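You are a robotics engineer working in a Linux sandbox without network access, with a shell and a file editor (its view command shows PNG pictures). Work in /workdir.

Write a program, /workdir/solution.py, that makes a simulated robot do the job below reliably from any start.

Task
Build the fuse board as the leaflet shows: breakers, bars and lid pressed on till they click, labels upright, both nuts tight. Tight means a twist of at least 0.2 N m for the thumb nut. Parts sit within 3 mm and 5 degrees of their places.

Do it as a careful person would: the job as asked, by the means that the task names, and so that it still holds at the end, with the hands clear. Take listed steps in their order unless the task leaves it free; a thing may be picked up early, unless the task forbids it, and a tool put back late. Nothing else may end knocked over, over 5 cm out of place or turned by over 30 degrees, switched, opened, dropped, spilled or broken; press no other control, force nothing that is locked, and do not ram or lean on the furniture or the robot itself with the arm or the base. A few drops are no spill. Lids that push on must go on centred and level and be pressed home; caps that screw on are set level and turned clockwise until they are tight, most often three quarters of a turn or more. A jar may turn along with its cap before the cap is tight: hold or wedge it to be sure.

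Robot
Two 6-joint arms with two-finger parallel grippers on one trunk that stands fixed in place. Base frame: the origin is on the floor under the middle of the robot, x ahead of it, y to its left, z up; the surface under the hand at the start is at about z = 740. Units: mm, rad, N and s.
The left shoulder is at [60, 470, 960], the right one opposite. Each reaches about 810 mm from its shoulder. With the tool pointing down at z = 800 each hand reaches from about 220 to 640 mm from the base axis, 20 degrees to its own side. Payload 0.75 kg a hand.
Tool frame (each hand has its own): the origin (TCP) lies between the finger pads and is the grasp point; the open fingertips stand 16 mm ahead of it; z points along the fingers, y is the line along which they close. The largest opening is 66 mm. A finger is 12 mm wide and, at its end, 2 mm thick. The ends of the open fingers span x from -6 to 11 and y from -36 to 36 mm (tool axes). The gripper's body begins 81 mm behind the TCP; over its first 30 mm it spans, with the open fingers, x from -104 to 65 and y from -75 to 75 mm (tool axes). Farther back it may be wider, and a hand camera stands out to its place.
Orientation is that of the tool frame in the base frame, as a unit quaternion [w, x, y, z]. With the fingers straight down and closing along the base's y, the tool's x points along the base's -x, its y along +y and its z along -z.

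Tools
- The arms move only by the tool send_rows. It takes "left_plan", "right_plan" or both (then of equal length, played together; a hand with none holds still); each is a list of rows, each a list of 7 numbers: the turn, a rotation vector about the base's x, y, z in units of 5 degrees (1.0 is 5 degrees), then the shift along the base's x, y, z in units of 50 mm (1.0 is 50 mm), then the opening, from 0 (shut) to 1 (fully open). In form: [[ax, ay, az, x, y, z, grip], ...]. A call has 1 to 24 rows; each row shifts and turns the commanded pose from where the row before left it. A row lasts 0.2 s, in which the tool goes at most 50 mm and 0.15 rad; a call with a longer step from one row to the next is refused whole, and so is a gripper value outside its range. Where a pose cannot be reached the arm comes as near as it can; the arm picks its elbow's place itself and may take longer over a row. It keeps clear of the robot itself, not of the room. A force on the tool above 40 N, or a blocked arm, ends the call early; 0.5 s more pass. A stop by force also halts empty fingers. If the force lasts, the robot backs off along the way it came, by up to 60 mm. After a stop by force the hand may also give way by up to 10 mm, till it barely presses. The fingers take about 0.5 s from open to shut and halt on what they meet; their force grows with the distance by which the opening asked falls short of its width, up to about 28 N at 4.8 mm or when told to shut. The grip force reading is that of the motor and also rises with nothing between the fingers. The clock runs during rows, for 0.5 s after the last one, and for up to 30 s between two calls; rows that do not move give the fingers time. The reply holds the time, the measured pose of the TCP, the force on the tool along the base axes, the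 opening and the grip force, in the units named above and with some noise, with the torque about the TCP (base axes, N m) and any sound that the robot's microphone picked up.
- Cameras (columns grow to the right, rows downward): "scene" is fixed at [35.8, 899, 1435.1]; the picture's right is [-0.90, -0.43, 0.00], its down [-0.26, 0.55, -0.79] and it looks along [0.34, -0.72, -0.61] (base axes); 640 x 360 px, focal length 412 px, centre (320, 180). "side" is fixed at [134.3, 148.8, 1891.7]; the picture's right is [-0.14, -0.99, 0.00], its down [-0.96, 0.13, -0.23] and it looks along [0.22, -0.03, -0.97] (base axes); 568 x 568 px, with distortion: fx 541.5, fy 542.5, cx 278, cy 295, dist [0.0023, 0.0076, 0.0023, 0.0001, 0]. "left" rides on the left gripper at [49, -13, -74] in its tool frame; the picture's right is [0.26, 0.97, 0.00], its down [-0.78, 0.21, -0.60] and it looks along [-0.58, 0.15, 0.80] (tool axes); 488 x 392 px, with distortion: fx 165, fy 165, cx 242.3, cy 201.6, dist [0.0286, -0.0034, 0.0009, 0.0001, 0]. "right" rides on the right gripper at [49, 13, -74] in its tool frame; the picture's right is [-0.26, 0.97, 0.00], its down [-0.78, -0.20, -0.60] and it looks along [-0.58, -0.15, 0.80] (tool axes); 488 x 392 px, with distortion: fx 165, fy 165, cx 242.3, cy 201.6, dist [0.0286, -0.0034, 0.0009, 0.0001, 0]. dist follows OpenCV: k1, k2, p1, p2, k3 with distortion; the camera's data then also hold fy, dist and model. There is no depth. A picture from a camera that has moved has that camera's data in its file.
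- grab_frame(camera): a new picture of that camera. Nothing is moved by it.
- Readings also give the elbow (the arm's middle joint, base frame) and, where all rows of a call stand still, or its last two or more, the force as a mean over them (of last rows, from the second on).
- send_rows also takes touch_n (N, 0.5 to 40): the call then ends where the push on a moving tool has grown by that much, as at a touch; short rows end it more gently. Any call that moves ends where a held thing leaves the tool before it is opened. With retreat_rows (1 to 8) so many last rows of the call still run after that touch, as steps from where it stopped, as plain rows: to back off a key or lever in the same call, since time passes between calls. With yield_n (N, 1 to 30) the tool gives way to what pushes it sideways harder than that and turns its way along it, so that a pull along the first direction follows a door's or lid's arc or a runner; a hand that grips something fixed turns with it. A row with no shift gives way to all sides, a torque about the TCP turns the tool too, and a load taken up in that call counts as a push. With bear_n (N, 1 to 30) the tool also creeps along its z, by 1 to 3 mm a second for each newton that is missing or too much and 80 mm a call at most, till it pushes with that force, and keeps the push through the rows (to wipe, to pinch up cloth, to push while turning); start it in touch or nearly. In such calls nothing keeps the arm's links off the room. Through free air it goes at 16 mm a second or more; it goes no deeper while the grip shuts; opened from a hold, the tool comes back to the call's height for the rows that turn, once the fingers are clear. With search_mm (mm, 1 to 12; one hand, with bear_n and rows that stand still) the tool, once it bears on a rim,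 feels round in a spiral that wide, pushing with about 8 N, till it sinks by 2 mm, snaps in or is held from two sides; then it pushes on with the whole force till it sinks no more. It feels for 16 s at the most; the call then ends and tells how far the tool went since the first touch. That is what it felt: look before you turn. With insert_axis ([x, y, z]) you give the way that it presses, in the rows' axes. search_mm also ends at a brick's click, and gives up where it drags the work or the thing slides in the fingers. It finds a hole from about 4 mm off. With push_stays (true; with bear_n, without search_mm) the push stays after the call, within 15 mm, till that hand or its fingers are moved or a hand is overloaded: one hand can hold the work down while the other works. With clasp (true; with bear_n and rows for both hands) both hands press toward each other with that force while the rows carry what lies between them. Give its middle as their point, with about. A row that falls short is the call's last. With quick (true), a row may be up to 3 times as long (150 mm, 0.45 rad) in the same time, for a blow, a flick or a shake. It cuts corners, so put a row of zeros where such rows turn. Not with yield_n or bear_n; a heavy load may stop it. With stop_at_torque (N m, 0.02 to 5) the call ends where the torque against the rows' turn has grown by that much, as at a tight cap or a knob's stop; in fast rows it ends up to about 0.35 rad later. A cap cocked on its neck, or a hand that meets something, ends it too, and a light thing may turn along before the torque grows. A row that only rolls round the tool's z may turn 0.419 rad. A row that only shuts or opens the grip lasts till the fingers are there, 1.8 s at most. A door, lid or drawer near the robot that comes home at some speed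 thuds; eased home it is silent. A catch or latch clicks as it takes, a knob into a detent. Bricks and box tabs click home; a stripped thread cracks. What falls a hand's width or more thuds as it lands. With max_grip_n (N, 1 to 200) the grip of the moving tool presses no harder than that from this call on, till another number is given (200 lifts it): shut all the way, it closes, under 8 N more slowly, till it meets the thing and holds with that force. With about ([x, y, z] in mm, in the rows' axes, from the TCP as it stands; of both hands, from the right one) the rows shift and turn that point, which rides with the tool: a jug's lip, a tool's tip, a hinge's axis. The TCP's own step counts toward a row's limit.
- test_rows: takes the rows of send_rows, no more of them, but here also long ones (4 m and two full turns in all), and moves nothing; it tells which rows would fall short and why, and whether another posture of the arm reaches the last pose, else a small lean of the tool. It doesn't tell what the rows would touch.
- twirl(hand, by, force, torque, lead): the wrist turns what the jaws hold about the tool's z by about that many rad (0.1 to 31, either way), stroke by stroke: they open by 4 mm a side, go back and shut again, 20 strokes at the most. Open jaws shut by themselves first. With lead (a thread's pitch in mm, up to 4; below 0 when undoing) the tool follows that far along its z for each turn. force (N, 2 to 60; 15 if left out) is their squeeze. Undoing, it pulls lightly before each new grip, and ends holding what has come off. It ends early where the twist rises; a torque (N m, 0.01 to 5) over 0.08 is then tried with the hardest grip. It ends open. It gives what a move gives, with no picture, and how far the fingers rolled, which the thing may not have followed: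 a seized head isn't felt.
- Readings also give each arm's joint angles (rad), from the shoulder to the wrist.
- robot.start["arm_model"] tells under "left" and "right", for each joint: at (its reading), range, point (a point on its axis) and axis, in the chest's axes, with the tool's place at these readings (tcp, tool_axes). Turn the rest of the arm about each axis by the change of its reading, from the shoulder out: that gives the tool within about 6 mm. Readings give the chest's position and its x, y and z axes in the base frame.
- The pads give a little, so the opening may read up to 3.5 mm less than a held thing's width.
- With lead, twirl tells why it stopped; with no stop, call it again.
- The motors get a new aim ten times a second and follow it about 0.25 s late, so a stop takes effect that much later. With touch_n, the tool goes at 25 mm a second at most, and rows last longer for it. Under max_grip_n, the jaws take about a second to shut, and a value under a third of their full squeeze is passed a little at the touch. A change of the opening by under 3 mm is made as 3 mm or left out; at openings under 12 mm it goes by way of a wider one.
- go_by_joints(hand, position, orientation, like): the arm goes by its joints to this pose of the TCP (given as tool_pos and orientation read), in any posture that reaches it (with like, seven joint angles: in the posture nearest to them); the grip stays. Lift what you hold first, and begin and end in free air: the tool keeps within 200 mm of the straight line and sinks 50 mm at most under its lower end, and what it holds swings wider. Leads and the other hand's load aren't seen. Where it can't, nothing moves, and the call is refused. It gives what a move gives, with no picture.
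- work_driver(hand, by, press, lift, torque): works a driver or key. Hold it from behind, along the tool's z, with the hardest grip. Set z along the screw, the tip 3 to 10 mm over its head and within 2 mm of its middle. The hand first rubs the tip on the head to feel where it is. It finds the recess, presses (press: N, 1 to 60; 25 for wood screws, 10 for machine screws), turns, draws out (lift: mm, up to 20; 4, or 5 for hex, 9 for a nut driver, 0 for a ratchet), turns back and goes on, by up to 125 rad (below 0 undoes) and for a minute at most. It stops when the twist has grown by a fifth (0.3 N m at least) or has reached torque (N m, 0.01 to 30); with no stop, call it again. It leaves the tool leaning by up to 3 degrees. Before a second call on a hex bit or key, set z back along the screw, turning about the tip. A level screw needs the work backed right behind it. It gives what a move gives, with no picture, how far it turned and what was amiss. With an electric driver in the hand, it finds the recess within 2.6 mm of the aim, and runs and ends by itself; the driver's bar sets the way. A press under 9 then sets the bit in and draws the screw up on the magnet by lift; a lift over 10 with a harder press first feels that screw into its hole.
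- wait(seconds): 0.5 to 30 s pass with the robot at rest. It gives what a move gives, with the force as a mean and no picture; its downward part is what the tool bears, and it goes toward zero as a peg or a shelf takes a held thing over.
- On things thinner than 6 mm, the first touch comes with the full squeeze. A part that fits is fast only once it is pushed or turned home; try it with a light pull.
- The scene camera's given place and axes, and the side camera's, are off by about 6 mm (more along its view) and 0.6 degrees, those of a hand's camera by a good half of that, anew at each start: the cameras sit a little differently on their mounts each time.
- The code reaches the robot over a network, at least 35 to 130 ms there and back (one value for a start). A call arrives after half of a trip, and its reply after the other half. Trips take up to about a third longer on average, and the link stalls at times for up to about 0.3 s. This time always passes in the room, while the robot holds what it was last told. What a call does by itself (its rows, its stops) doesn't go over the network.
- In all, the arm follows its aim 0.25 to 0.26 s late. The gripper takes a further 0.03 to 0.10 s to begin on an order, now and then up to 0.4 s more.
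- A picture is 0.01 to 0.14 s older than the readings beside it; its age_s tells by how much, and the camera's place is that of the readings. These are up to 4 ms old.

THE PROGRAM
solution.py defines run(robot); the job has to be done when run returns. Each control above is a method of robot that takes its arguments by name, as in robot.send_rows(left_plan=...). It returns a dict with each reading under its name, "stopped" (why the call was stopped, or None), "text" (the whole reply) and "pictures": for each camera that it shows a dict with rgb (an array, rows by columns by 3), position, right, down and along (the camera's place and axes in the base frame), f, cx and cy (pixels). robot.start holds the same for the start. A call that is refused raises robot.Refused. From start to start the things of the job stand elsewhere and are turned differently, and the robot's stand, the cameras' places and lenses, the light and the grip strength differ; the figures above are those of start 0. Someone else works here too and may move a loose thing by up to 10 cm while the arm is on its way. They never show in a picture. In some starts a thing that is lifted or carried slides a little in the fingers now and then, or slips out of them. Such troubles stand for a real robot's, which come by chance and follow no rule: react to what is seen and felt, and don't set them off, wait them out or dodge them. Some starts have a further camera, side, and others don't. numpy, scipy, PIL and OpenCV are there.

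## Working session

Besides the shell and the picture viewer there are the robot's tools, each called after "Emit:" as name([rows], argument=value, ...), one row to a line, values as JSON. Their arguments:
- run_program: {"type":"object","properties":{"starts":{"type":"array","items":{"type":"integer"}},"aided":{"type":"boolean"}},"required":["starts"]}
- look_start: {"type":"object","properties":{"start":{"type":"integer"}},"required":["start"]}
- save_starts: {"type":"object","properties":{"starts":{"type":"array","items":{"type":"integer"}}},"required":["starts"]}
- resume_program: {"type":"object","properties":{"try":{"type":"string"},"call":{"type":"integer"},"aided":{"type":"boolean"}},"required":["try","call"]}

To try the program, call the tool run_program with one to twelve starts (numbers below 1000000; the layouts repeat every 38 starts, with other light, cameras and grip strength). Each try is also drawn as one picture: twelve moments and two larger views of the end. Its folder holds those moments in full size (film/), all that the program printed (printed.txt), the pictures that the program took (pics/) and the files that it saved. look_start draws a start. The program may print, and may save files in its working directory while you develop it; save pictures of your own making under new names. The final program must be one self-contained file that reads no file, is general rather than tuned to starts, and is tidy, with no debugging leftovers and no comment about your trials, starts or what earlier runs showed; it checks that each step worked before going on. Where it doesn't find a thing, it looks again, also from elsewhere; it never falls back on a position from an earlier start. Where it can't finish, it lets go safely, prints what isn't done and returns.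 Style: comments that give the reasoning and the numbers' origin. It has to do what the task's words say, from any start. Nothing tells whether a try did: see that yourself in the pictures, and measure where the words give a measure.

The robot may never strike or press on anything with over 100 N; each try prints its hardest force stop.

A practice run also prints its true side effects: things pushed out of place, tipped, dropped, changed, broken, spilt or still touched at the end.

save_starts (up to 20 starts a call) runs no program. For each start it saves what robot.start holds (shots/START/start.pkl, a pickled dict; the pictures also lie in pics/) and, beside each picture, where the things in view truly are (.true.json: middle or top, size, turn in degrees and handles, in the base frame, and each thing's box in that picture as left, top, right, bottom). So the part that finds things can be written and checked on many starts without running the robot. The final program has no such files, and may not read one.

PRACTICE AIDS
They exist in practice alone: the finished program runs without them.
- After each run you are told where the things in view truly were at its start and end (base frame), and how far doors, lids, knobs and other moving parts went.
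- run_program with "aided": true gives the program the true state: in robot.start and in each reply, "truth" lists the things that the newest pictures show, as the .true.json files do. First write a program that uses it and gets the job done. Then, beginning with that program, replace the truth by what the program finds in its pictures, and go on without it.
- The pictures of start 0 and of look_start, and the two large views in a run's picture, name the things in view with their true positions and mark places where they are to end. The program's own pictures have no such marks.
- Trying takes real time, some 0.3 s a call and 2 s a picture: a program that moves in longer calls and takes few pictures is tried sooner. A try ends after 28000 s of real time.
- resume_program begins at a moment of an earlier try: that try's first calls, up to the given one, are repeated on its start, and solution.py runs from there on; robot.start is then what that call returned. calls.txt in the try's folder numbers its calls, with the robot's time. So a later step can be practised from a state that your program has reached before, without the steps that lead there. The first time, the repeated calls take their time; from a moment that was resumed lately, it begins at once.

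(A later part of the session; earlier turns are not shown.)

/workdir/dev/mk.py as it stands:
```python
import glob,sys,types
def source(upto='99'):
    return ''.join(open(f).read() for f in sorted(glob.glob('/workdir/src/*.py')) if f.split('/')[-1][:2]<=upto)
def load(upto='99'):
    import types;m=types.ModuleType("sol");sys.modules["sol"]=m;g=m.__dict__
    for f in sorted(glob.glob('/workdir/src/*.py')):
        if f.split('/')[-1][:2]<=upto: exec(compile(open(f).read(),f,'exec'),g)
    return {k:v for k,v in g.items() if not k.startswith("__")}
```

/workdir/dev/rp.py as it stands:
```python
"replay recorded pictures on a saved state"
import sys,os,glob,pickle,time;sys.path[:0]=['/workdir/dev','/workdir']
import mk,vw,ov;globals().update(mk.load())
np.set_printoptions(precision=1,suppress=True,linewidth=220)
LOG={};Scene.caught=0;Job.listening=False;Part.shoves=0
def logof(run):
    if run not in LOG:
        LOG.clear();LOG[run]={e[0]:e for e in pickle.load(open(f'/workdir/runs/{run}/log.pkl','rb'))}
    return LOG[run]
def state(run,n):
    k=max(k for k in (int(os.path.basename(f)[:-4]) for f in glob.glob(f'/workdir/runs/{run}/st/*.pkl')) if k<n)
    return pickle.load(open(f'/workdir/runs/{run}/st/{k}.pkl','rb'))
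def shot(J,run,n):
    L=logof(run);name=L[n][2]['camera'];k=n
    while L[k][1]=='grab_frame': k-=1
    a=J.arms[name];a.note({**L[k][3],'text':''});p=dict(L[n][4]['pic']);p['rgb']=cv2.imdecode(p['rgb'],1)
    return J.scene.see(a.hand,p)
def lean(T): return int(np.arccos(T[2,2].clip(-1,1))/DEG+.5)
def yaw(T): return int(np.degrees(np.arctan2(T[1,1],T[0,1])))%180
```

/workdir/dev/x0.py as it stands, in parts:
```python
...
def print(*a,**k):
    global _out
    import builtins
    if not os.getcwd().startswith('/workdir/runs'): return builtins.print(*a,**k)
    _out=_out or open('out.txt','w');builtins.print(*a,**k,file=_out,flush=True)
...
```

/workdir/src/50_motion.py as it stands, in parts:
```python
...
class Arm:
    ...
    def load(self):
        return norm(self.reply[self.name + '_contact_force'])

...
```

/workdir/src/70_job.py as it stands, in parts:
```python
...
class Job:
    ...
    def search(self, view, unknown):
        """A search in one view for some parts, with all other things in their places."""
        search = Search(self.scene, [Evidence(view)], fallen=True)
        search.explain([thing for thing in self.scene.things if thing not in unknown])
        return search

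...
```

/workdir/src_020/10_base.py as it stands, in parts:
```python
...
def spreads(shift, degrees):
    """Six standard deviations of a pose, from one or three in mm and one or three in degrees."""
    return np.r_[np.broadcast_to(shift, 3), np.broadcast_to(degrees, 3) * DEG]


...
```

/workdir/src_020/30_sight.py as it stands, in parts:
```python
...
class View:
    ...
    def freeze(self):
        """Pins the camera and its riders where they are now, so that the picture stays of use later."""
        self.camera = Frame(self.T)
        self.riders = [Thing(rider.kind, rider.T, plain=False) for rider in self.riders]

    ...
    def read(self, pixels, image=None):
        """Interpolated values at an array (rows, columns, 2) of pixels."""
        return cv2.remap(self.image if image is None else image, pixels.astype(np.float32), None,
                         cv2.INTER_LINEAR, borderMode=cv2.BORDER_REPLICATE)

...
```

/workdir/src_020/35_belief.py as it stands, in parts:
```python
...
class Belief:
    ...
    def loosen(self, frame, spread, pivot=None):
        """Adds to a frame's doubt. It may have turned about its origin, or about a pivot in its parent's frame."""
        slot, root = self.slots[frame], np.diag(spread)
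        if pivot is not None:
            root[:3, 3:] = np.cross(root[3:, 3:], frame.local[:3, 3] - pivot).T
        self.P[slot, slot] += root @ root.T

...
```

```bash
cd /workdir; for d in runs/021*; do echo $d; grep "twist [56]" $d/out.txt | awk '{for(i=1;i<=NF;i++){if($i=="lean")l=$(i+1); if($i=="Mz")m=$(i+1)}; if(l!=p && (l-p>8||p-l>8))printf "\n L%s ",l; p=l; printf "%s:%s ",$3,m}'; echo; done | cut -c1-330; for d in runs/01[6-9]* runs/02*; do echo -n "${d#runs/}: "; grep -E "shade|grommet is" $d/out.txt 2>/dev/null | grep -B0 -A0 "" >/dev/null; awk '/look .* grommet .* part/{f=1} /shade/{if(f)printf "%s:%s ",$1,$NF; f=0} /grommet is seen/{printf "| "} /upside/{printf "UP "}' $d/out.txt; echo; done
```

```text
runs/021_start216
5.35:0.06 5.42:0.05 5.49:0.07 5.56:0.05 5.62:0.12 5.69:0.05 5.76:0.00 5.83:0.04 5.90:0.01 5.97:0.08 6.04:0.30 6.11:0.20 6.18:0.35 
 L37 5.11:-0.03 5.43:-0.08 5.51:-0.15 5.60:-0.12 5.68:0.08 5.75:-0.13 5.83:-0.06 5.92:-0.09 6.00:0.31 6.07:0.21 6.15:0.22 
runs/021_start217
5.35:0.06 5.42:0.09 5.49:0.07 5.56:0.08 5.63:0.04 5.69:0.20 5.76:0.43 5.83:0.36 5.90:0.41 5.97:0.37 6.04:0.41 6.11:0.32 6.18:0.34 
 L37 5.25:-0.03 5.54:0.02 5.63:0.03 5.69:-0.03 5.76:-0.13 5.83:-0.08 5.92:-0.03 5.99:0.05 6.06:0.20 6.13:0.20 6.21:0.25 6.29:0.35 
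runs/021_start218
5.35:0.04 5.42:0.06 5.49:0.04 5.56:0.05 5.62:0.03 5.69:0.00 5.76:0.11 5.83:0.05 5.90:0.01 5.97:0.17 6.04:0.17 6.11:0.32 6.18:0.44 
 L30 5.25:-0.01 5.54:-0.05 5.63:-0.06 5.69:0.02 5.76:0.04 5.83:-0.01 5.92:-0.04 5.99:-0.01 6.06:0.42 6.13:0.12 6.21:0.16 
runs/021_start219
5.35:0.07 5.42:0.10 5.49:0.07 5.56:0.06 5.62:0.08 5.69:0.05 5.76:0.10 5.83:0.05 5.90:0.08 5.97:0.13 6.04:0.08 6.11:0.03 6.18:0.08 6.25:0.06 6.32:0.18 6.39:0.33 6.46:0.33 6.53:0.38 
 L30 5.19:-0.07 5.50:-0.03 5.58:-0.16 5.67:0.06 5.74:-0.09 5.81:-0.06 5.89:-0.03 5.97:0.19 6.04:0.19 6.12:0.23 6.21:0.17 
runs/021_start220
5.35:0.10 5.42:0.13 5.49:0.08 5.56:0.09 5.62:0.03 5.69:0.02 5.76:0.04 5.83:0.03 5.90:0.04 5.97:0.24 6.04:0.36 6.11:0.43 6.18:0.38 
 L37 5.25:0.02 5.54:-0.08 5.63:-0.08 5.69:-0.14 5.76:-0.03 5.83:-0.05 5.92:-0.11 5.99:-0.07 6.06:0.44 6.13:0.14 6.21:0.22 
runs/021_start221
5.35:0.11 5.42:0.05 5.49:0.03 5.56:-0.02 5.62:0.00 5.69:0.07 5.76:0.01 5.83:0.03 5.90:-0.00 5.97:0.10 6.04:0.17 6.11:0.34 6.18:0.33 
 L30 5.25:-0.03 5.54:-0.00 5.63:-0.05 5.69:-0.12 5.76:-0.10 5.83:-0.04 5.92:0.06 5.99:0.09 6.06:0.25 6.14:0.24 
runs/021_start222
5.35:-0.03 5.42:0.03 5.49:0.03 5.56:0.06 5.62:0.02 5.69:0.04 5.76:0.10 5.83:0.09 5.90:0.01 5.97:0.10 6.04:0.46 6.11:0.09 6.18:0.15 
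 L30 5.19:0.12 5.50:-0.02 5.58:-0.09 5.67:-0.06 5.74:0.04 5.81:-0.06 5.89:-0.09 5.97:0.00 6.04:0.14 6.11:0.06 6.19:0.06 6.28:0.15 6.35:0.11 6.43:0.03 6.51:0.25 6.58:0.05 6.67:0.08 6.75:0.10 6.82:0.26 6.89:0.11 6.97:0.06 
runs/021_start223
5.35:0.07 5.42:0.04 5.49:0.05 5.56:0.03 5.62:0.05 5.69:0.01 5.76:0.06 5.83:0.06 5.90:0.01 5.97:0.08 6.04:0.38 6.11:0.27 6.18:0.15 6.25:0.10 
 L30 5.25:-0.16 5.54:-0.14 5.63:-0.12 5.69:-0.19 5.76:-0.15 5.83:-0.10 5.92:-0.01 5.99:0.15 6.06:0.21 6.14:0.04 
016_start100: 27:1.30 29:1.29 43:1.24 45:1.29 49:1.32 86:1.39 88:1.36 92:1.34 
016_start101: 32:1.35 34:1.40 39:1.39 57:1.10 59:1.14 63:1.16 68:1.16 73:1.12 77:1.10 94:1.03 96:1.06 
016_start116: 110:1.19 112:1.17 126:1.36 128:1.37 133:1.34 137:1.33 141:1.40 155:1.07 157:1.10 
016_start133: 60:1.12 62:1.13 77:1.14 79:1.28 94:1.17 96:1.16 
017_start152: 
017_start153: 
017_start157: 
017_start170: 
018_start200: 27:1.28 29:1.26 43:1.29 45:1.13 60:1.18 62:1.16 66:1.17 
018_start201: 28:1.26 30:1.22 45:1.14 47:1.19 62:1.28 64:1.30 68:1.35 
018_start202: 62:1.32 64:1.29 69:1.29 84:1.24 86:1.24 90:1.25 104:1.35 106:1.27 110:1.26 115:1.23 
018_start203: 95:1.37 97:1.37 126:1.23 128:1.29 132:1.24 136:1.28 153:1.35 155:1.32 160:1.23 
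018_start204: 99:1.11 101:1.12 106:1.10 121:1.11 123:1.09 128:1.12 133:1.09 172:0.77 UP 207:0.91 209:0.92 214:0.93 219:0.89 223:0.88 228:0.91 
018_start205: 52:1.33 54:1.40 68:1.22 70:1.17 74:1.16 78:1.17 94:1.19 96:1.23 100:1.21 105:1.25 109:1.21 
018_start206: 28:1.22 30:1.16 44:1.16 46:1.28 50:1.24 65:1.45 67:1.37 72:1.34 77:1.28 
018_start207: 32:1.30 34:1.19 38:1.21 42:1.26 46:1.23 61:1.27 63:1.20 102:1.18 104:1.20 108:1.16 113:1.18 
019_start208: 27:1.27 29:1.27 | 43:1.29 45:1.31 50:1.29 | 67:1.13 69:1.17 | 
019_start209: 67:1.12 69:1.07 | 83:1.20 85:1.24 89:1.30 94:1.25 99:1.22 103:1.28 107:1.24 | 124:1.31 126:1.13 130:1.17 | 
019_start210: 78:1.17 80:1.17 | 97:1.25 99:1.26 104:1.29 108:1.33 | 136:1.14 138:1.16 142:1.17 147:1.17 | 
019_start211: 77:1.24 79:1.21 | 95:1.20 97:1.16 | 111:1.16 113:1.19 117:1.17 121:1.23 | 
019_start212: 36:1.22 38:1.25 | 52:1.24 54:1.12 58:1.17 | 88:0.87 UP 137:1.35 139:1.26 | 
019_start213: 28:1.32 30:1.30 | 46:1.25 48:1.33 53:1.30 57:1.24 | 72:1.27 74:1.20 78:1.20 83:1.18 | 
019_start214: 28:1.19 30:1.23 | 44:1.16 46:1.15 | 84:1.33 86:1.25 90:1.26 | 
019_start215: 36:1.38 38:1.39 42:1.41 47:1.36 52:1.35 | 67:1.21 69:1.18 73:1.18 | 90:1.06 92:1.08 | 
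020_start304: 
020_start305: 
020_start307: 
020_start309: 
021_start216: 83:1.18 85:1.18 | 99:1.34 101:1.23 | 115:1.39 117:1.32 122:1.34 | 
021_start217: 33:1.25 35:1.26 | 74:1.01 76:0.96 80:1.05 85:0.99 | 144:1.27 146:1.21 | 
021_start218: 31:1.15 33:1.19 37:1.17 41:1.22 45:1.19 50:1.20 55:1.22 | 69:1.20 71:1.18 76:1.25 81:1.25 | 96:1.10 98:1.08 102:1.11 106:1.14 | 
021_start219: 80:1.30 82:1.43 | 99:1.19 101:1.20 106:1.30 110:1.22 | 126:1.15 128:1.11 | 
021_start220: 78:1.22 80:1.24 | 95:1.21 97:1.14 101:1.16 | 138:0.83 UP 165:0.88 167:0.75 | 
021_start221: 75:1.15 77:1.14 | 91:1.16 93:1.16 | 108:1.35 110:1.27 | 
021_start222: 71:1.31 73:1.18 | 88:1.19 90:1.13 94:1.23 98:1.17 | 135:1.40 137:1.33 | 
021_start223: 27:1.44 29:1.34 | 43:1.14 45:1.14 50:1.26 | 67:1.11 69:1.10 73:1.10 78:1.07 83:1.08 87:1.10 91:1.11 95:1.11 100:1.11 | 
```

```bash
cd /workdir; grep -n "grommet" src/25_parts.py src/47_find.py; cat > /tmp/t12.py <<'E'
import sys;sys.path[:0]=['/workdir/dev']
from rp import *
import re
ims=[]
for run,n in [('021_start217',33),('021_start217',74),('021_start217',76),('021_start217',80),('021_start217',144),('021_start220',138),('021_start217',68),('021_start217',93),('021_start217',95),('021_start217',139),('021_start217',154),('021_start217',156)]:
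    im=cv2.imread(f'/workdir/runs/{run}/pics/{n:03d}_left.png')
    if im is None: im=cv2.imread(f'/workdir/runs/{run}/pics/{n:03d}_right.png')
    c=im[110:260,170:320]; c=np.clip((c/255.)**.6*255,0,255).astype(np.uint8)
    c=cv2.resize(c,(360,360),interpolation=cv2.INTER_CUBIC);cv2.putText(c,f'{run[-3:]} {n}',(5,20),0,.7,(0,255,255),2);ims.append(c)
cv2.imwrite('/workdir/v/a.png',np.vstack([np.hstack(ims[i:i+4]) for i in(0,4,8)]))
E
./py /tmp/t12.py
```

```text
src/25_parts.py:103:    'grommet': Shape([box(xs, 28.5, (0, 22.4), 'black') for xs in both((2.4, 6.3))]
src/25_parts.py:123:SEATS = [*[('grommet', pose(p=(NOTCH_X, y, SILL - 3))) for y in NOTCHES],
src/47_find.py:20:RESTS = {'grommet': UPRIGHT + ON_END[:1], 'neutral': UPRIGHT + ON_END[:1], 'earth': UPRIGHT + ON_END[:1],
src/47_find.py:24:MISHAPS = {'grommet': ON_SIDE[:1], 'neutral': ON_SIDE[:1] + ON_BACK, 'earth': ON_SIDE[:1] + ON_BACK, 'sleeve': [],
src/47_find.py:28:TELLTALE = {'grommet': 'black', 'neutral': 'blue', 'earth': 'green', 'sleeve': 'black', 'nut': 'brass',
src/47_find.py:36:         ['grommet', 'sleeve'], ['lid'])[ WARN:0@0.613] global loadsave.cpp:275 findDecoder imread_('/workdir/runs/021_start217/pics/033_left.png'): can't open/read file: check file path/integrity
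[ WARN:0@0.613] global loadsave.cpp:275 findDecoder imread_('/workdir/runs/021_start217/pics/033_right.png'): can't open/read file: check file path/integrity
Traceback (most recent call last):
  File "/tmp/t12.py", line 8, in <module>
    c=im[110:260,170:320]; c=np.clip((c/255.)**.6*255,0,255).astype(np.uint8)
      ~~^^^^^^^^^^^^^^^^^
TypeError: 'NoneType' object is not subscriptable
```

View /workdir/v/a.png

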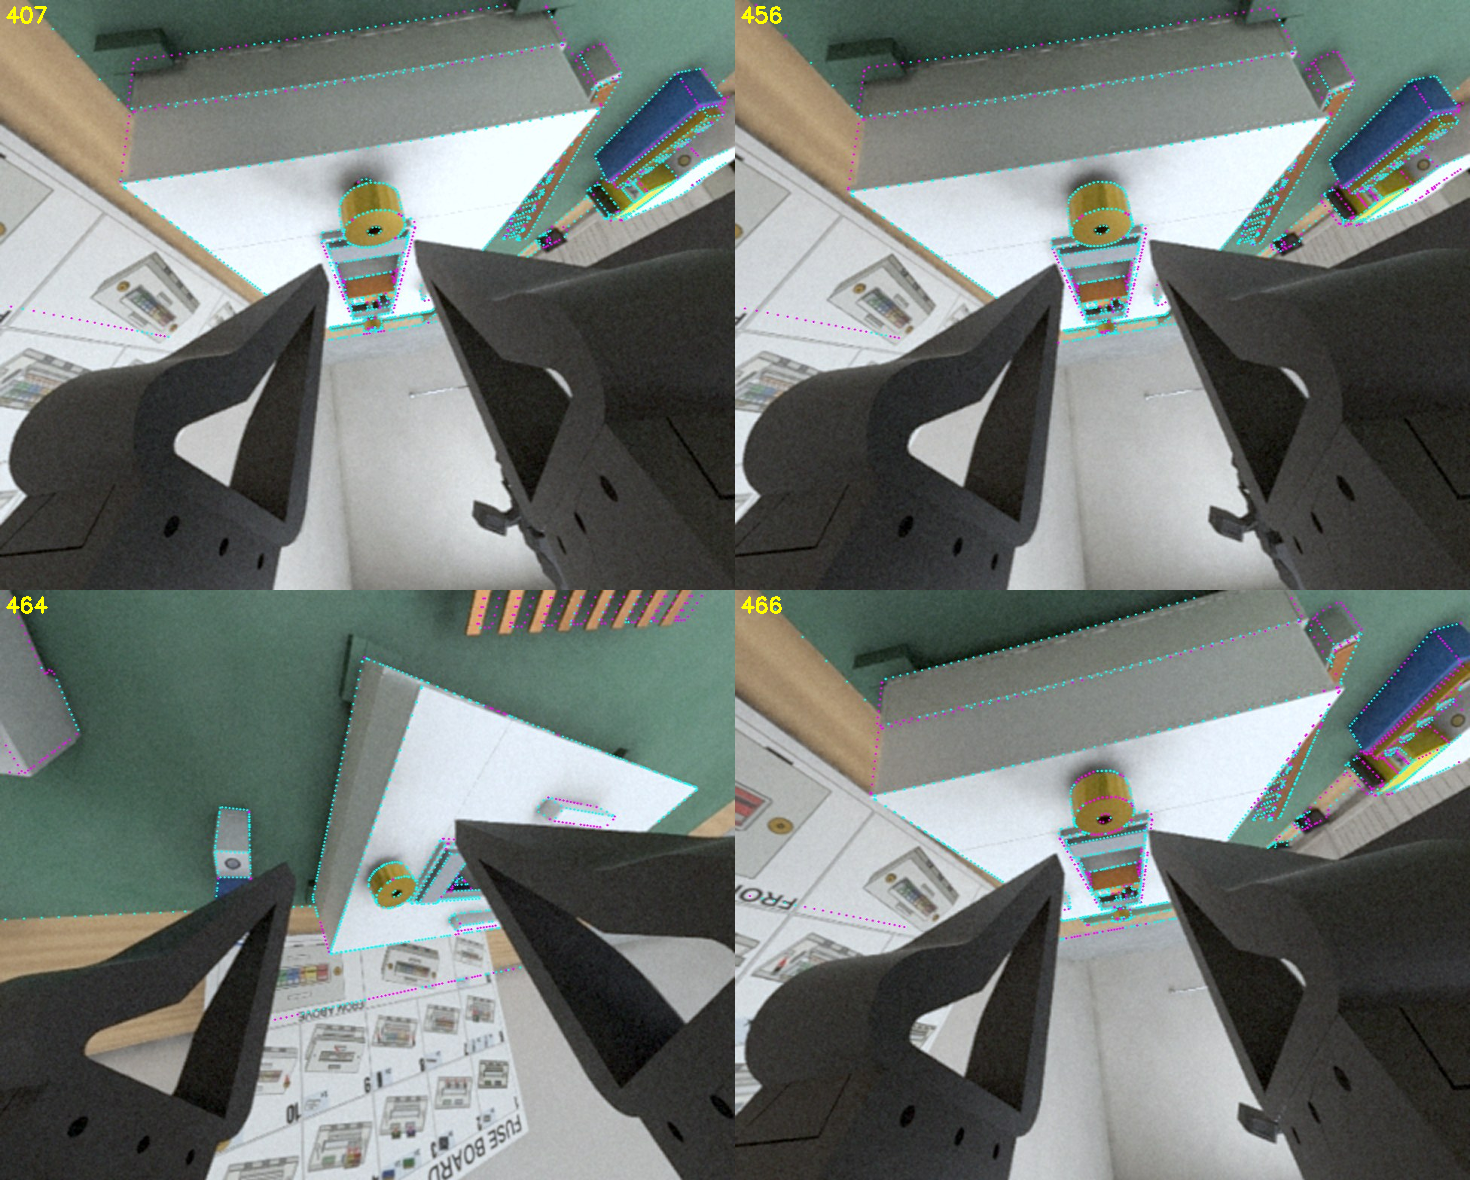

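```bash
cd /workdir; sed -n 100,108p src/25_parts.py; cat > /tmp/t12.py <<'E'
import sys;sys.path[:0]=['/workdir/dev']
from rp import *
ims=[]
for run,n in [('021_start217',33),('021_start217',74),('021_start217',76),('021_start217',80),('021_start217',144),('021_start220',78),('021_start220',138),('021_start220',165),('021_start220',167),('018_start204',172),('018_start204',207),('019_start212',88),('019_start212',137),('019_start215',90),('016_start101',94),('021_start223',78)]:
    im=cv2.imdecode(logof(run)[n][4]['pic']['rgb'],1)[...,::-1]
    c=im[150:230,205:285]; c=np.clip((c/110.)**.8*255,0,255).astype(np.uint8)
    c=cv2.resize(c,(360,360),interpolation=cv2.INTER_CUBIC);cv2.putText(c,f'{run[-3:]} {n}',(5,20),0,.7,(0,0,255),2);ims.append(c)
cv2.imwrite('/workdir/v/a.png',np.vstack([np.hstack(ims[i:i+4]) for i in(0,4,8,12)]))
E
./py /tmp/t12.py; awk '$1>=108 && $1<=175' runs/021_start220/out.txt | cut -c1-200 | grep -v "line err"
```

```text
    'mat': Shape([box(*MAT, 'mat')], 8), 'table': Shape([box(*TABLE, 'wood')], 10),
    **{kind: Shape(module_pieces(*sort), 2) for kind, sort in MODULES.items()},
    'neutral': Shape(bar_pieces('blue'), 2), 'earth': Shape(bar_pieces('green'), 2),
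    'grommet': Shape([box(xs, 28.5, (0, 22.4), 'black') for xs in both((2.4, 6.3))]
                     + [box(4.8, 22, (3, 22.4), 'black')], 1.5),
    'sleeve': Shape([rod(0, 0, 15.8, (0, 39.8), 'black'), rod(0, 0, 9.3, (-0.1, 39.9), 'hole', solid=False)], 1.5),
    'nut': Shape(nut_pieces(), 1.5), 'comb': Shape(comb_pieces(), 2.5), 'cover': Shape(cover_pieces(), 4),
    'lid': Shape([box(57.3, 191.2, (0, 24), 'smoke')], 4),
    # The robot keeps its hands some 25 mm off its trunk, whose top is at z = 833.
 108    look l fixed 0.60 hand [-0.2  0.1 -0.2] grommet 41/64 moved [-0.  -0.4 -0.2][ 0.2 -0.8 -0.8] 
 108   lies_in True [-0.8 -0.5 -0.5][-0.3 -2.1 -0.8]
 108 !! The grommet is seen in its seat.
 108 == grommet t 209 wall 351 wait 223 pics 30
 108  pick grommet left cost 34 at [-198.   217.2    6.3] tilt 90 w 22 pad [-2.5  0.  11.2] lean 15 > 15 to [-201.   210.7    6.3] False
 110    look l fixed 0.65 hand [-0.9  0.5  0.1] grommet 85/118 moved [ 0.5 -0.9  0.1][-0.  -0.1 -0.1] 
 113     holds 22.1 33.0
 113   put
 115    look l fixed 0.48 hand [ 0.6 -0.1 -0.4] grommet 85/99 moved [ 0.8 -0.2  1. ][ 0.4 -0.2 -0. ] 
 115     hold [ 0.2 -0.1 -1.4][-0.2 -0.3 -0.3]  shade 1.07
 119  pick grommet left cost 24 at [-203.3  221.     6.3] tilt 90 w 28 pad [-2.5  0.  11.2] lean 45 > 45 to [-190.8   24.2    0. ] False
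 121    look l fixed 0.60 hand [ 1.2 -1.3  0.9] grommet 81/98 moved [1.1 0.2 0.3][ 0.5  0.1 -0.4] 
 124     holds 28.2 33.0
 124   put
 127    look l fixed 0.62 hand [-0.2  1.5 -1.2] grommet 48/57 moved [-0.4  0.4 -1.4][-0.8  0.4  0.1] 
 127     hold [-0.6  0.1  1. ][ 0.  -1.  -0.1]  shade 0.96
 131  pick grommet left cost 10 at [-190.7   24.1   11.2] tilt 0 w 13 pad [ 0.   0.  13.5] lean 0 > 0 to [-86.9 -68.7   7. ] True
 133    look l fixed 0.58 hand [-0.2 -0.8  0.6] grommet 65/81 moved [0.7 1.  0. ][-0.4  0.  -0.3] 
 136     holds 11.8 32.7
 138    look l fixed 0.61 hand [ 0.1 -0.7 -0.6] grommet 43/61 moved [ 0.1  0.8 -0.8][-0.2 -0.6  0.2]  part [ 1.7 -0.4 44.5][-0.1 -0.7  0.5]
 138     hold [-1.4  0.   0.2][ 0.4  0.3 -0.1]  shade 0.83
 138 !! grommet: the grommet is upside down
 138   recover
 139   put
 141    look l fixed 0.51 hand [-0.3  0.9  0.1] grommet 60/77 moved [-0.3  0.9  0. ][-0.4 -0.4 -0.1] 
 141     hold [-0.1 -0.   0.1][ 0.  -0.7  0. ]  shade 1.45
 145  pick grommet right cost 39 at [-206.4  -71.    11.2] tilt 180 w 13 pad [0. 0. 9.] lean 38 > 53 to [-181.2 -159.2   14.2] False
 148     register 4 True 0.57 [-20.2  14.6  -0. ][ 0.   0.  -0.3] [ 0.2 -0.1  0. ][ 0.  0. -0.]
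 148     register 3 False 0.66 [ 0.3 -0.  -0. ][-0. -0.  0.] [ 22.2 -16.5   0.5][-0.   0.2  0. ]
 148    look r fixed 0.39 hand [ 1.8 -1.3 -2.3] grommet 55/66 moved [ 0.  -0.1  0.1][ 0.4 -0.3  0.2] 
 151     holds 11.8 33.0
 151   put
 153    look r fixed 0.54 hand [ 0.5 -0.1 -1. ] grommet 39/50 moved [ 0.6  0.3 -2.2][-0.2 -0.  -0.3] 
 153     hold [ 0.7 -0.2  1. ][0.2 0.  0.3]  shade 1.81
 157  pick grommet right cost 18 at [-187.6 -150.8   14.3] tilt 90 w 13 pad [ 0.   0.  13.5] lean 37 > 53 to [-87.  -68.8   7. ] True
 159    look r fixed 0.63 hand [-0.4 -0.6 -0.1] grommet 46/57 moved [ 1.1 -2.   0.1][-0.1  0.4 -0.7] 
 163     holds 11.8 32.9
 165    look r fixed 0.61 hand [ 1.1 -0.2 -0.2] grommet 29/42 moved [1.3 0.1 0.4][-0.3 -0.4 -0.4]  part [ 1.5 -0.2 47.2][-0.2 -0.5 -0. ]
 165     hold [-0.7 -0.1 -0.1][0.4 0.3 0. ]  shade 0.88
 167    look r fixed 0.61 hand [ 0.  -0.1  0.1] grommet 31/44 moved [0.1 0.2 0.1][ 0.2 -0.1 -0.3]  part [ 1.   0.1 33.7][ 0.1 -0.8 -0.4]
 167     hold [-0.2 -0.1  0.3][ 0.3 -0.2  0. ]  shade 0.75
 171     press 5 F [0.5, 0.5, 6.8] z 26.9  part [0.3 0.6 0.3][ 0.3 -1.  -0.5]
 174   inserted False
 175    look r fixed 0.63 hand [0.1 0.  0.1] grommet 78/91 moved [-0.   0.1 -1. ][0.4 0.7 1. ] 
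 175   lies_in True [ 0.5  0.8 -0.4][ 0.7 -0.3  0.5]
 175 !! The grommet is seen in its seat.
 175 == neutral t 320 wall 487 wait 349 pics 43
 175  pick neutral right cost 38 at [-200.  -280.     7.4] tilt 89 w 55 pad [-2.5  0.  22. ] lean 23 > 23 to [-187.6 -114.4    7. ] False
```

View /workdir/v/a.png

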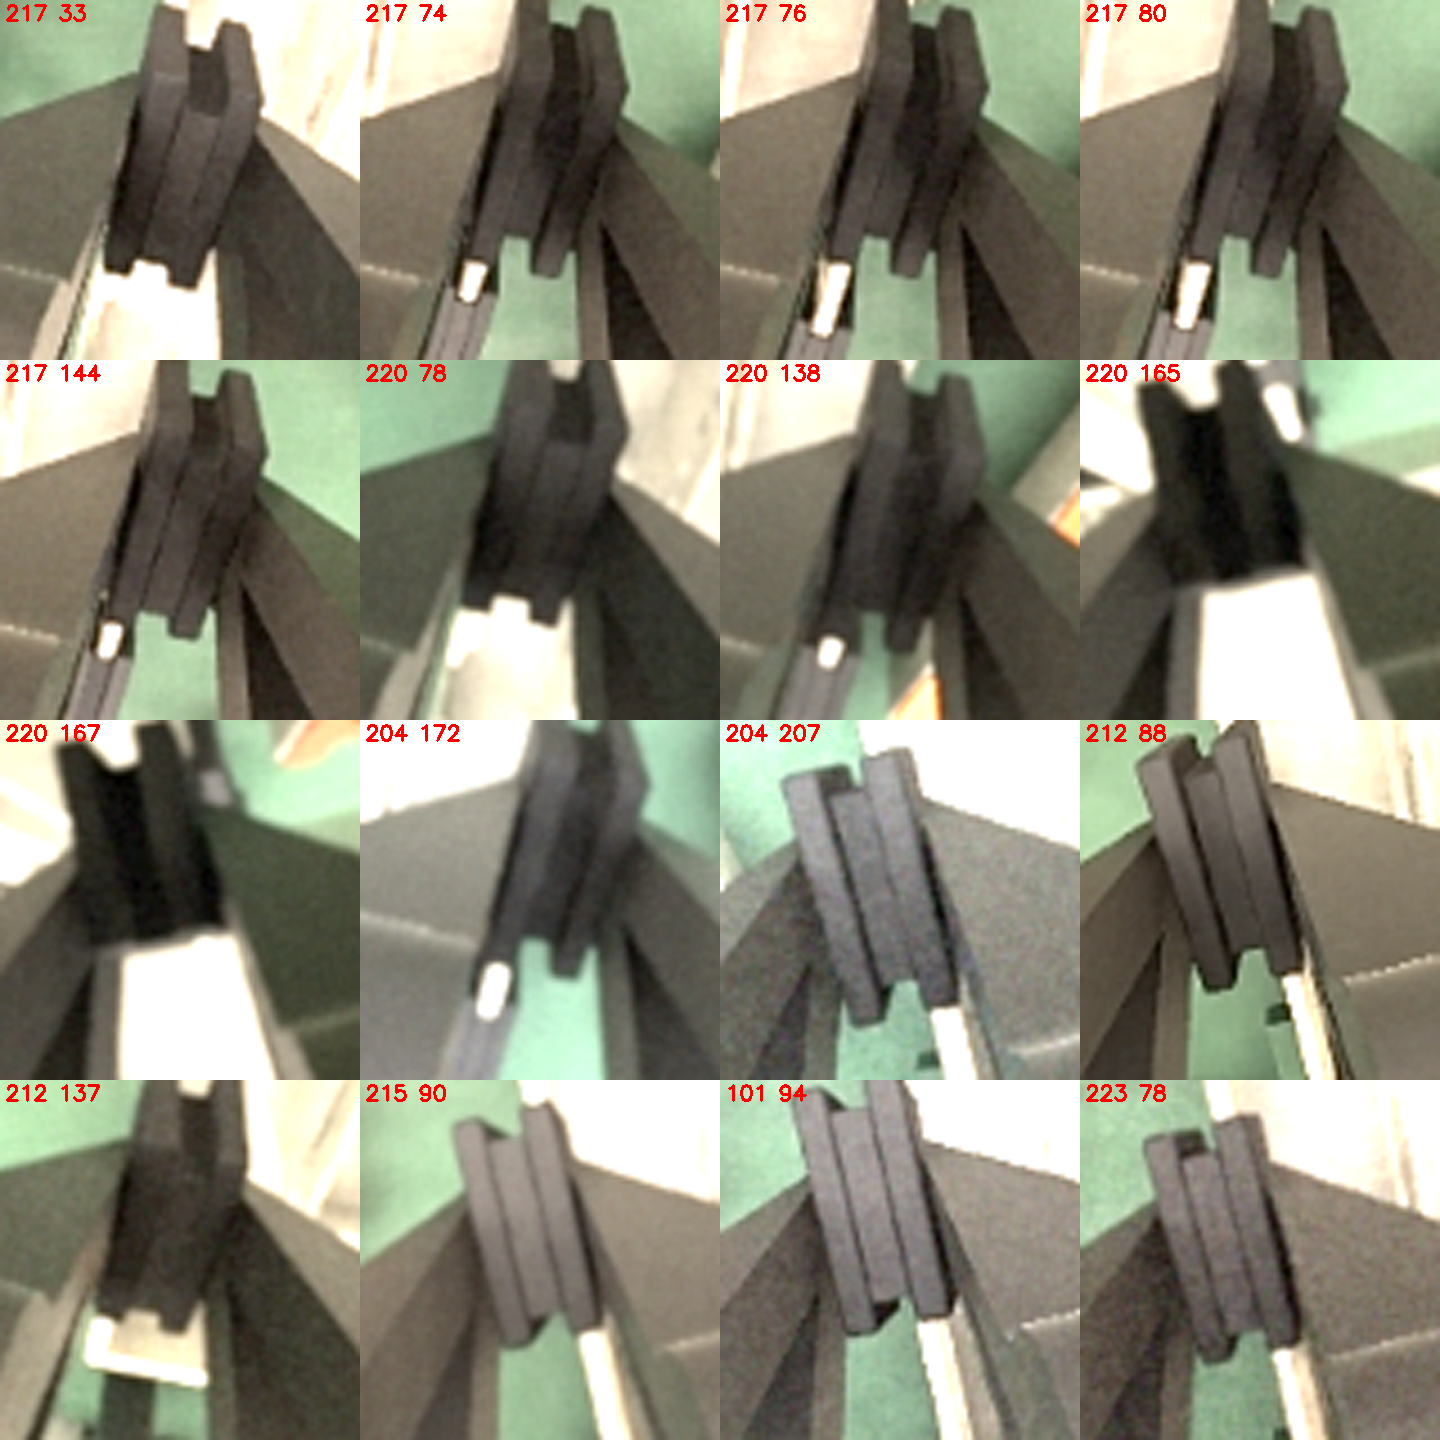

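```bash
cd /workdir; grep -n "class View" -A75 src/30_sight.py; ls -d runs/*/hold | tr '\n' ' '; grep -h "truly, at the end" -r runs/018_start204/printed.txt | head -c 400
```

```text
54:class View:
55-    """One picture, with the frame of its camera and the things that only this picture shows: the fingers."""
56-
57-    def __init__(self, picture, camera, gain, riders=()):
58-        self.raw = np.asarray(picture['rgb'], np.uint8)
59-        self.height, self.width = self.raw.shape[:2]
60-        self.camera, self.riders = camera, list(riders)
61-        self.f = np.array([picture['f'], picture.get('fy', picture['f'])], float)
62-        self.centre = np.array([picture['cx'], picture['cy']], float)
63-        self.dist = np.array(picture.get('dist', np.zeros(5)), float)
64-        self.balance(gain)
65-
66-    @property
67-    def T(self):
68-        return self.camera.T
69-
70-    def balance(self, gain):
71-        self.gain = np.asarray(gain, np.float32)
72-        self.image = cv2.GaussianBlur(self.raw * self.gain, (0, 0), 0.6)
73-
74-    def freeze(self):
75-        """Pins the camera and its riders where they are now, so that the picture stays of use later."""
76-        self.camera = Frame(self.T)
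77-        self.riders = [Thing(rider.kind, rider.T, plain=False) for rider in self.riders]
78-
79-    def pixels(self, points):
80-        """Pixels of points in the camera's frame; those far out of view stay out of it."""
81-        xy = points[..., :2] / np.maximum(points[..., 2:], 1e-3)
82-        x, y = xy[..., 0], xy[..., 1]
83-        k1, k2, p1, p2, k3 = self.dist.tolist()
84-        xx, yy = np.minimum(x * x, 4.5), np.minimum(y * y, 4.5)
85-        r2 = np.minimum(xx + yy, 4.5)
86-        radial = 1 + r2 * (k1 + r2 * (k2 + r2 * k3))
87-        skew = 2 * np.clip(x * y, -2.25, 2.25)
88-        (fx, fy), (cx, cy) = self.f.tolist(), self.centre.tolist()
89-        return np.stack([(x * radial + p1 * skew + p2 * (r2 + 2 * xx)) * fx + cx,
90-                         (y * radial + p2 * skew + p1 * (r2 + 2 * yy)) * fy + cy], -1)
91-
92-    def project(self, points):
93-        return self.pixels(place(inv(self.T), points))
94-
95-    def slopes(self, pixels):
96-        """The rays through pixels, as x / z and y / z."""
97-        K = np.array([[self.f[0], 0, self.centre[0]], [0, self.f[1], self.centre[1]], [0, 0, 1]])
98-        return cv2.undistortPoints(np.asarray(pixels, float).reshape(-1, 1, 2), K, self.dist)[:, 0]
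99-
100-    def shows(self, pixels, margin=3):
101-        u, v = pixels[..., 0], pixels[..., 1]
102-        return (u >= margin) & (v >= margin) & (u <= self.width - 1 - margin) & (v <= self.height - 1 - margin)
103-
104-    def read(self, pixels, image=None):
105-        """Interpolated values at an array (rows, columns, 2) of pixels."""
106-        return cv2.remap(self.image if image is None else image, pixels.astype(np.float32), None,
107-                         cv2.INTER_LINEAR, borderMode=cv2.BORDER_REPLICATE)
108-
109-    def cast_of(self, things):
110-        """(thing, pose in the camera's frame) for the riders and for those things whose place is known."""
111-        back = inv(self.T)
112-        return [(thing, back @ thing.T) for thing in [*things, *self.riders] if thing.local is not None]
113-
114-    def render(self, things, stride):
115-        """Pixels of a grid, and the depth, colour and shaded tone that the things should have there."""
116-        grid = np.stack(np.meshgrid(np.arange(0, self.width, stride), np.arange(0, self.height, stride)), -1)
117-        depth, _, colour, normal = trace(self.cast_of(things), self.slopes(grid))
118-        shape = grid.shape[:2]
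119-        return grid, depth.reshape(shape), colour.reshape(shape), self.tones(colour, normal).reshape(*shape, 3)
120-
121-    def tones(self, colour, normal):
122-        """Light comes from above: an upright face has about 0.55 of the brightness of a level one."""
123-        return RGB[colour] * (0.55 + 0.45 * np.clip(normal @ self.T[2, :3], -0.3, 1))[..., None]
124-
125-
126-def trace(cast, slopes):
127-    """Depth, index in the cast (-1 for none), colour and normal of what each ray meets first."""
128-    slopes = slopes.astype(np.float32)
129-    rays = np.c_[slopes, np.ones(len(slopes), np.float32)]
runs/013_start0/hold runs/013_start1/hold runs/013_start19/hold runs/013_start3/hold runs/014_start14/hold runs/014_start37/hold runs/014_start5/hold runs/014_start8/hold runs/015_start40/hold runs/015_start46/hold runs/015_start52/hold runs/015_start53/hold runs/016_start100/hold runs/016_start101/hold runs/016_start116/hold runs/016_start133/hold runs/017_start152/hold runs/017_start153/hold runs/017_start157/hold runs/017_start170/hold runs/018_start200/hold runs/018_start201/hold runs/018_start202/hold runs/018_start203/hold runs/018_start204/hold runs/018_start205/hold runs/018_start206/hold runs/018_start207/hold runs/019_start208/hold runs/019_start209/hold runs/019_start210/hold runs/019_start211/hold runs/019_start212/hold runs/019_start213/hold runs/019_start214/hold runs/019_start215/hold runs/020_start304/hold runs/020_start305/hold runs/020_start307/hold runs/020_start309/hold runs/021_start216/hold runs/021_start217/hold runs/021_start218/hold runs/021_start219/hold runs/021_start220/hold runs/021_start221/hold runs/021_start222/hold runs/021_start223/hold 
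```

```bash
cd /workdir; cat > /tmp/t13.py <<'E'
import sys;sys.path[:0]=['/workdir/dev']
from rp import *
import re
k=int(sys.argv[1]);D=[]
for d in sorted(glob.glob('/workdir/runs/01[4-9]*/hold')+glob.glob('/workdir/runs/021*/hold'))[k::2]:
    run=d.split('/')[-2];L=open(d[:-4]+'out.txt').read().split('\n');ns=[];c=0
    for l in L:
        if ' pick ' in l: c=0
        if re.search(r'look . .* grommet .* part',l):
            c+=1
            if c<=2: ns.append(int(l.split()[0]))
    for n in ns:
        try:
            S,name=pickle.load(open(f'{d}/{n}.pkl','rb'));hd=S.hands[name];part=hd.held
            S.belief.loosen(part, spreads((0.7, 0.2, 0.7), (0.6, 1.2, 0.6)), PADS)
            p=dict(logof(run)[n][4]['pic']);p['rgb']=cv2.imdecode(p['rgb'],1)
            v=S.see(hd,p).view;v.freeze();v.riders=[];D.append((run,n,v,part.T))
        except Exception as e: print(run,n,repr(e)[:60]);break
pickle.dump(D,open(f'/tmp/grom{k}.pkl','wb'));print(len(D))
E
time (./py /tmp/t13.py 0 & ./py /tmp/t13.py 1; wait)
```

```text
84
87
real	0m21.822s
user	0m38.041s
sys	0m2.247s
```

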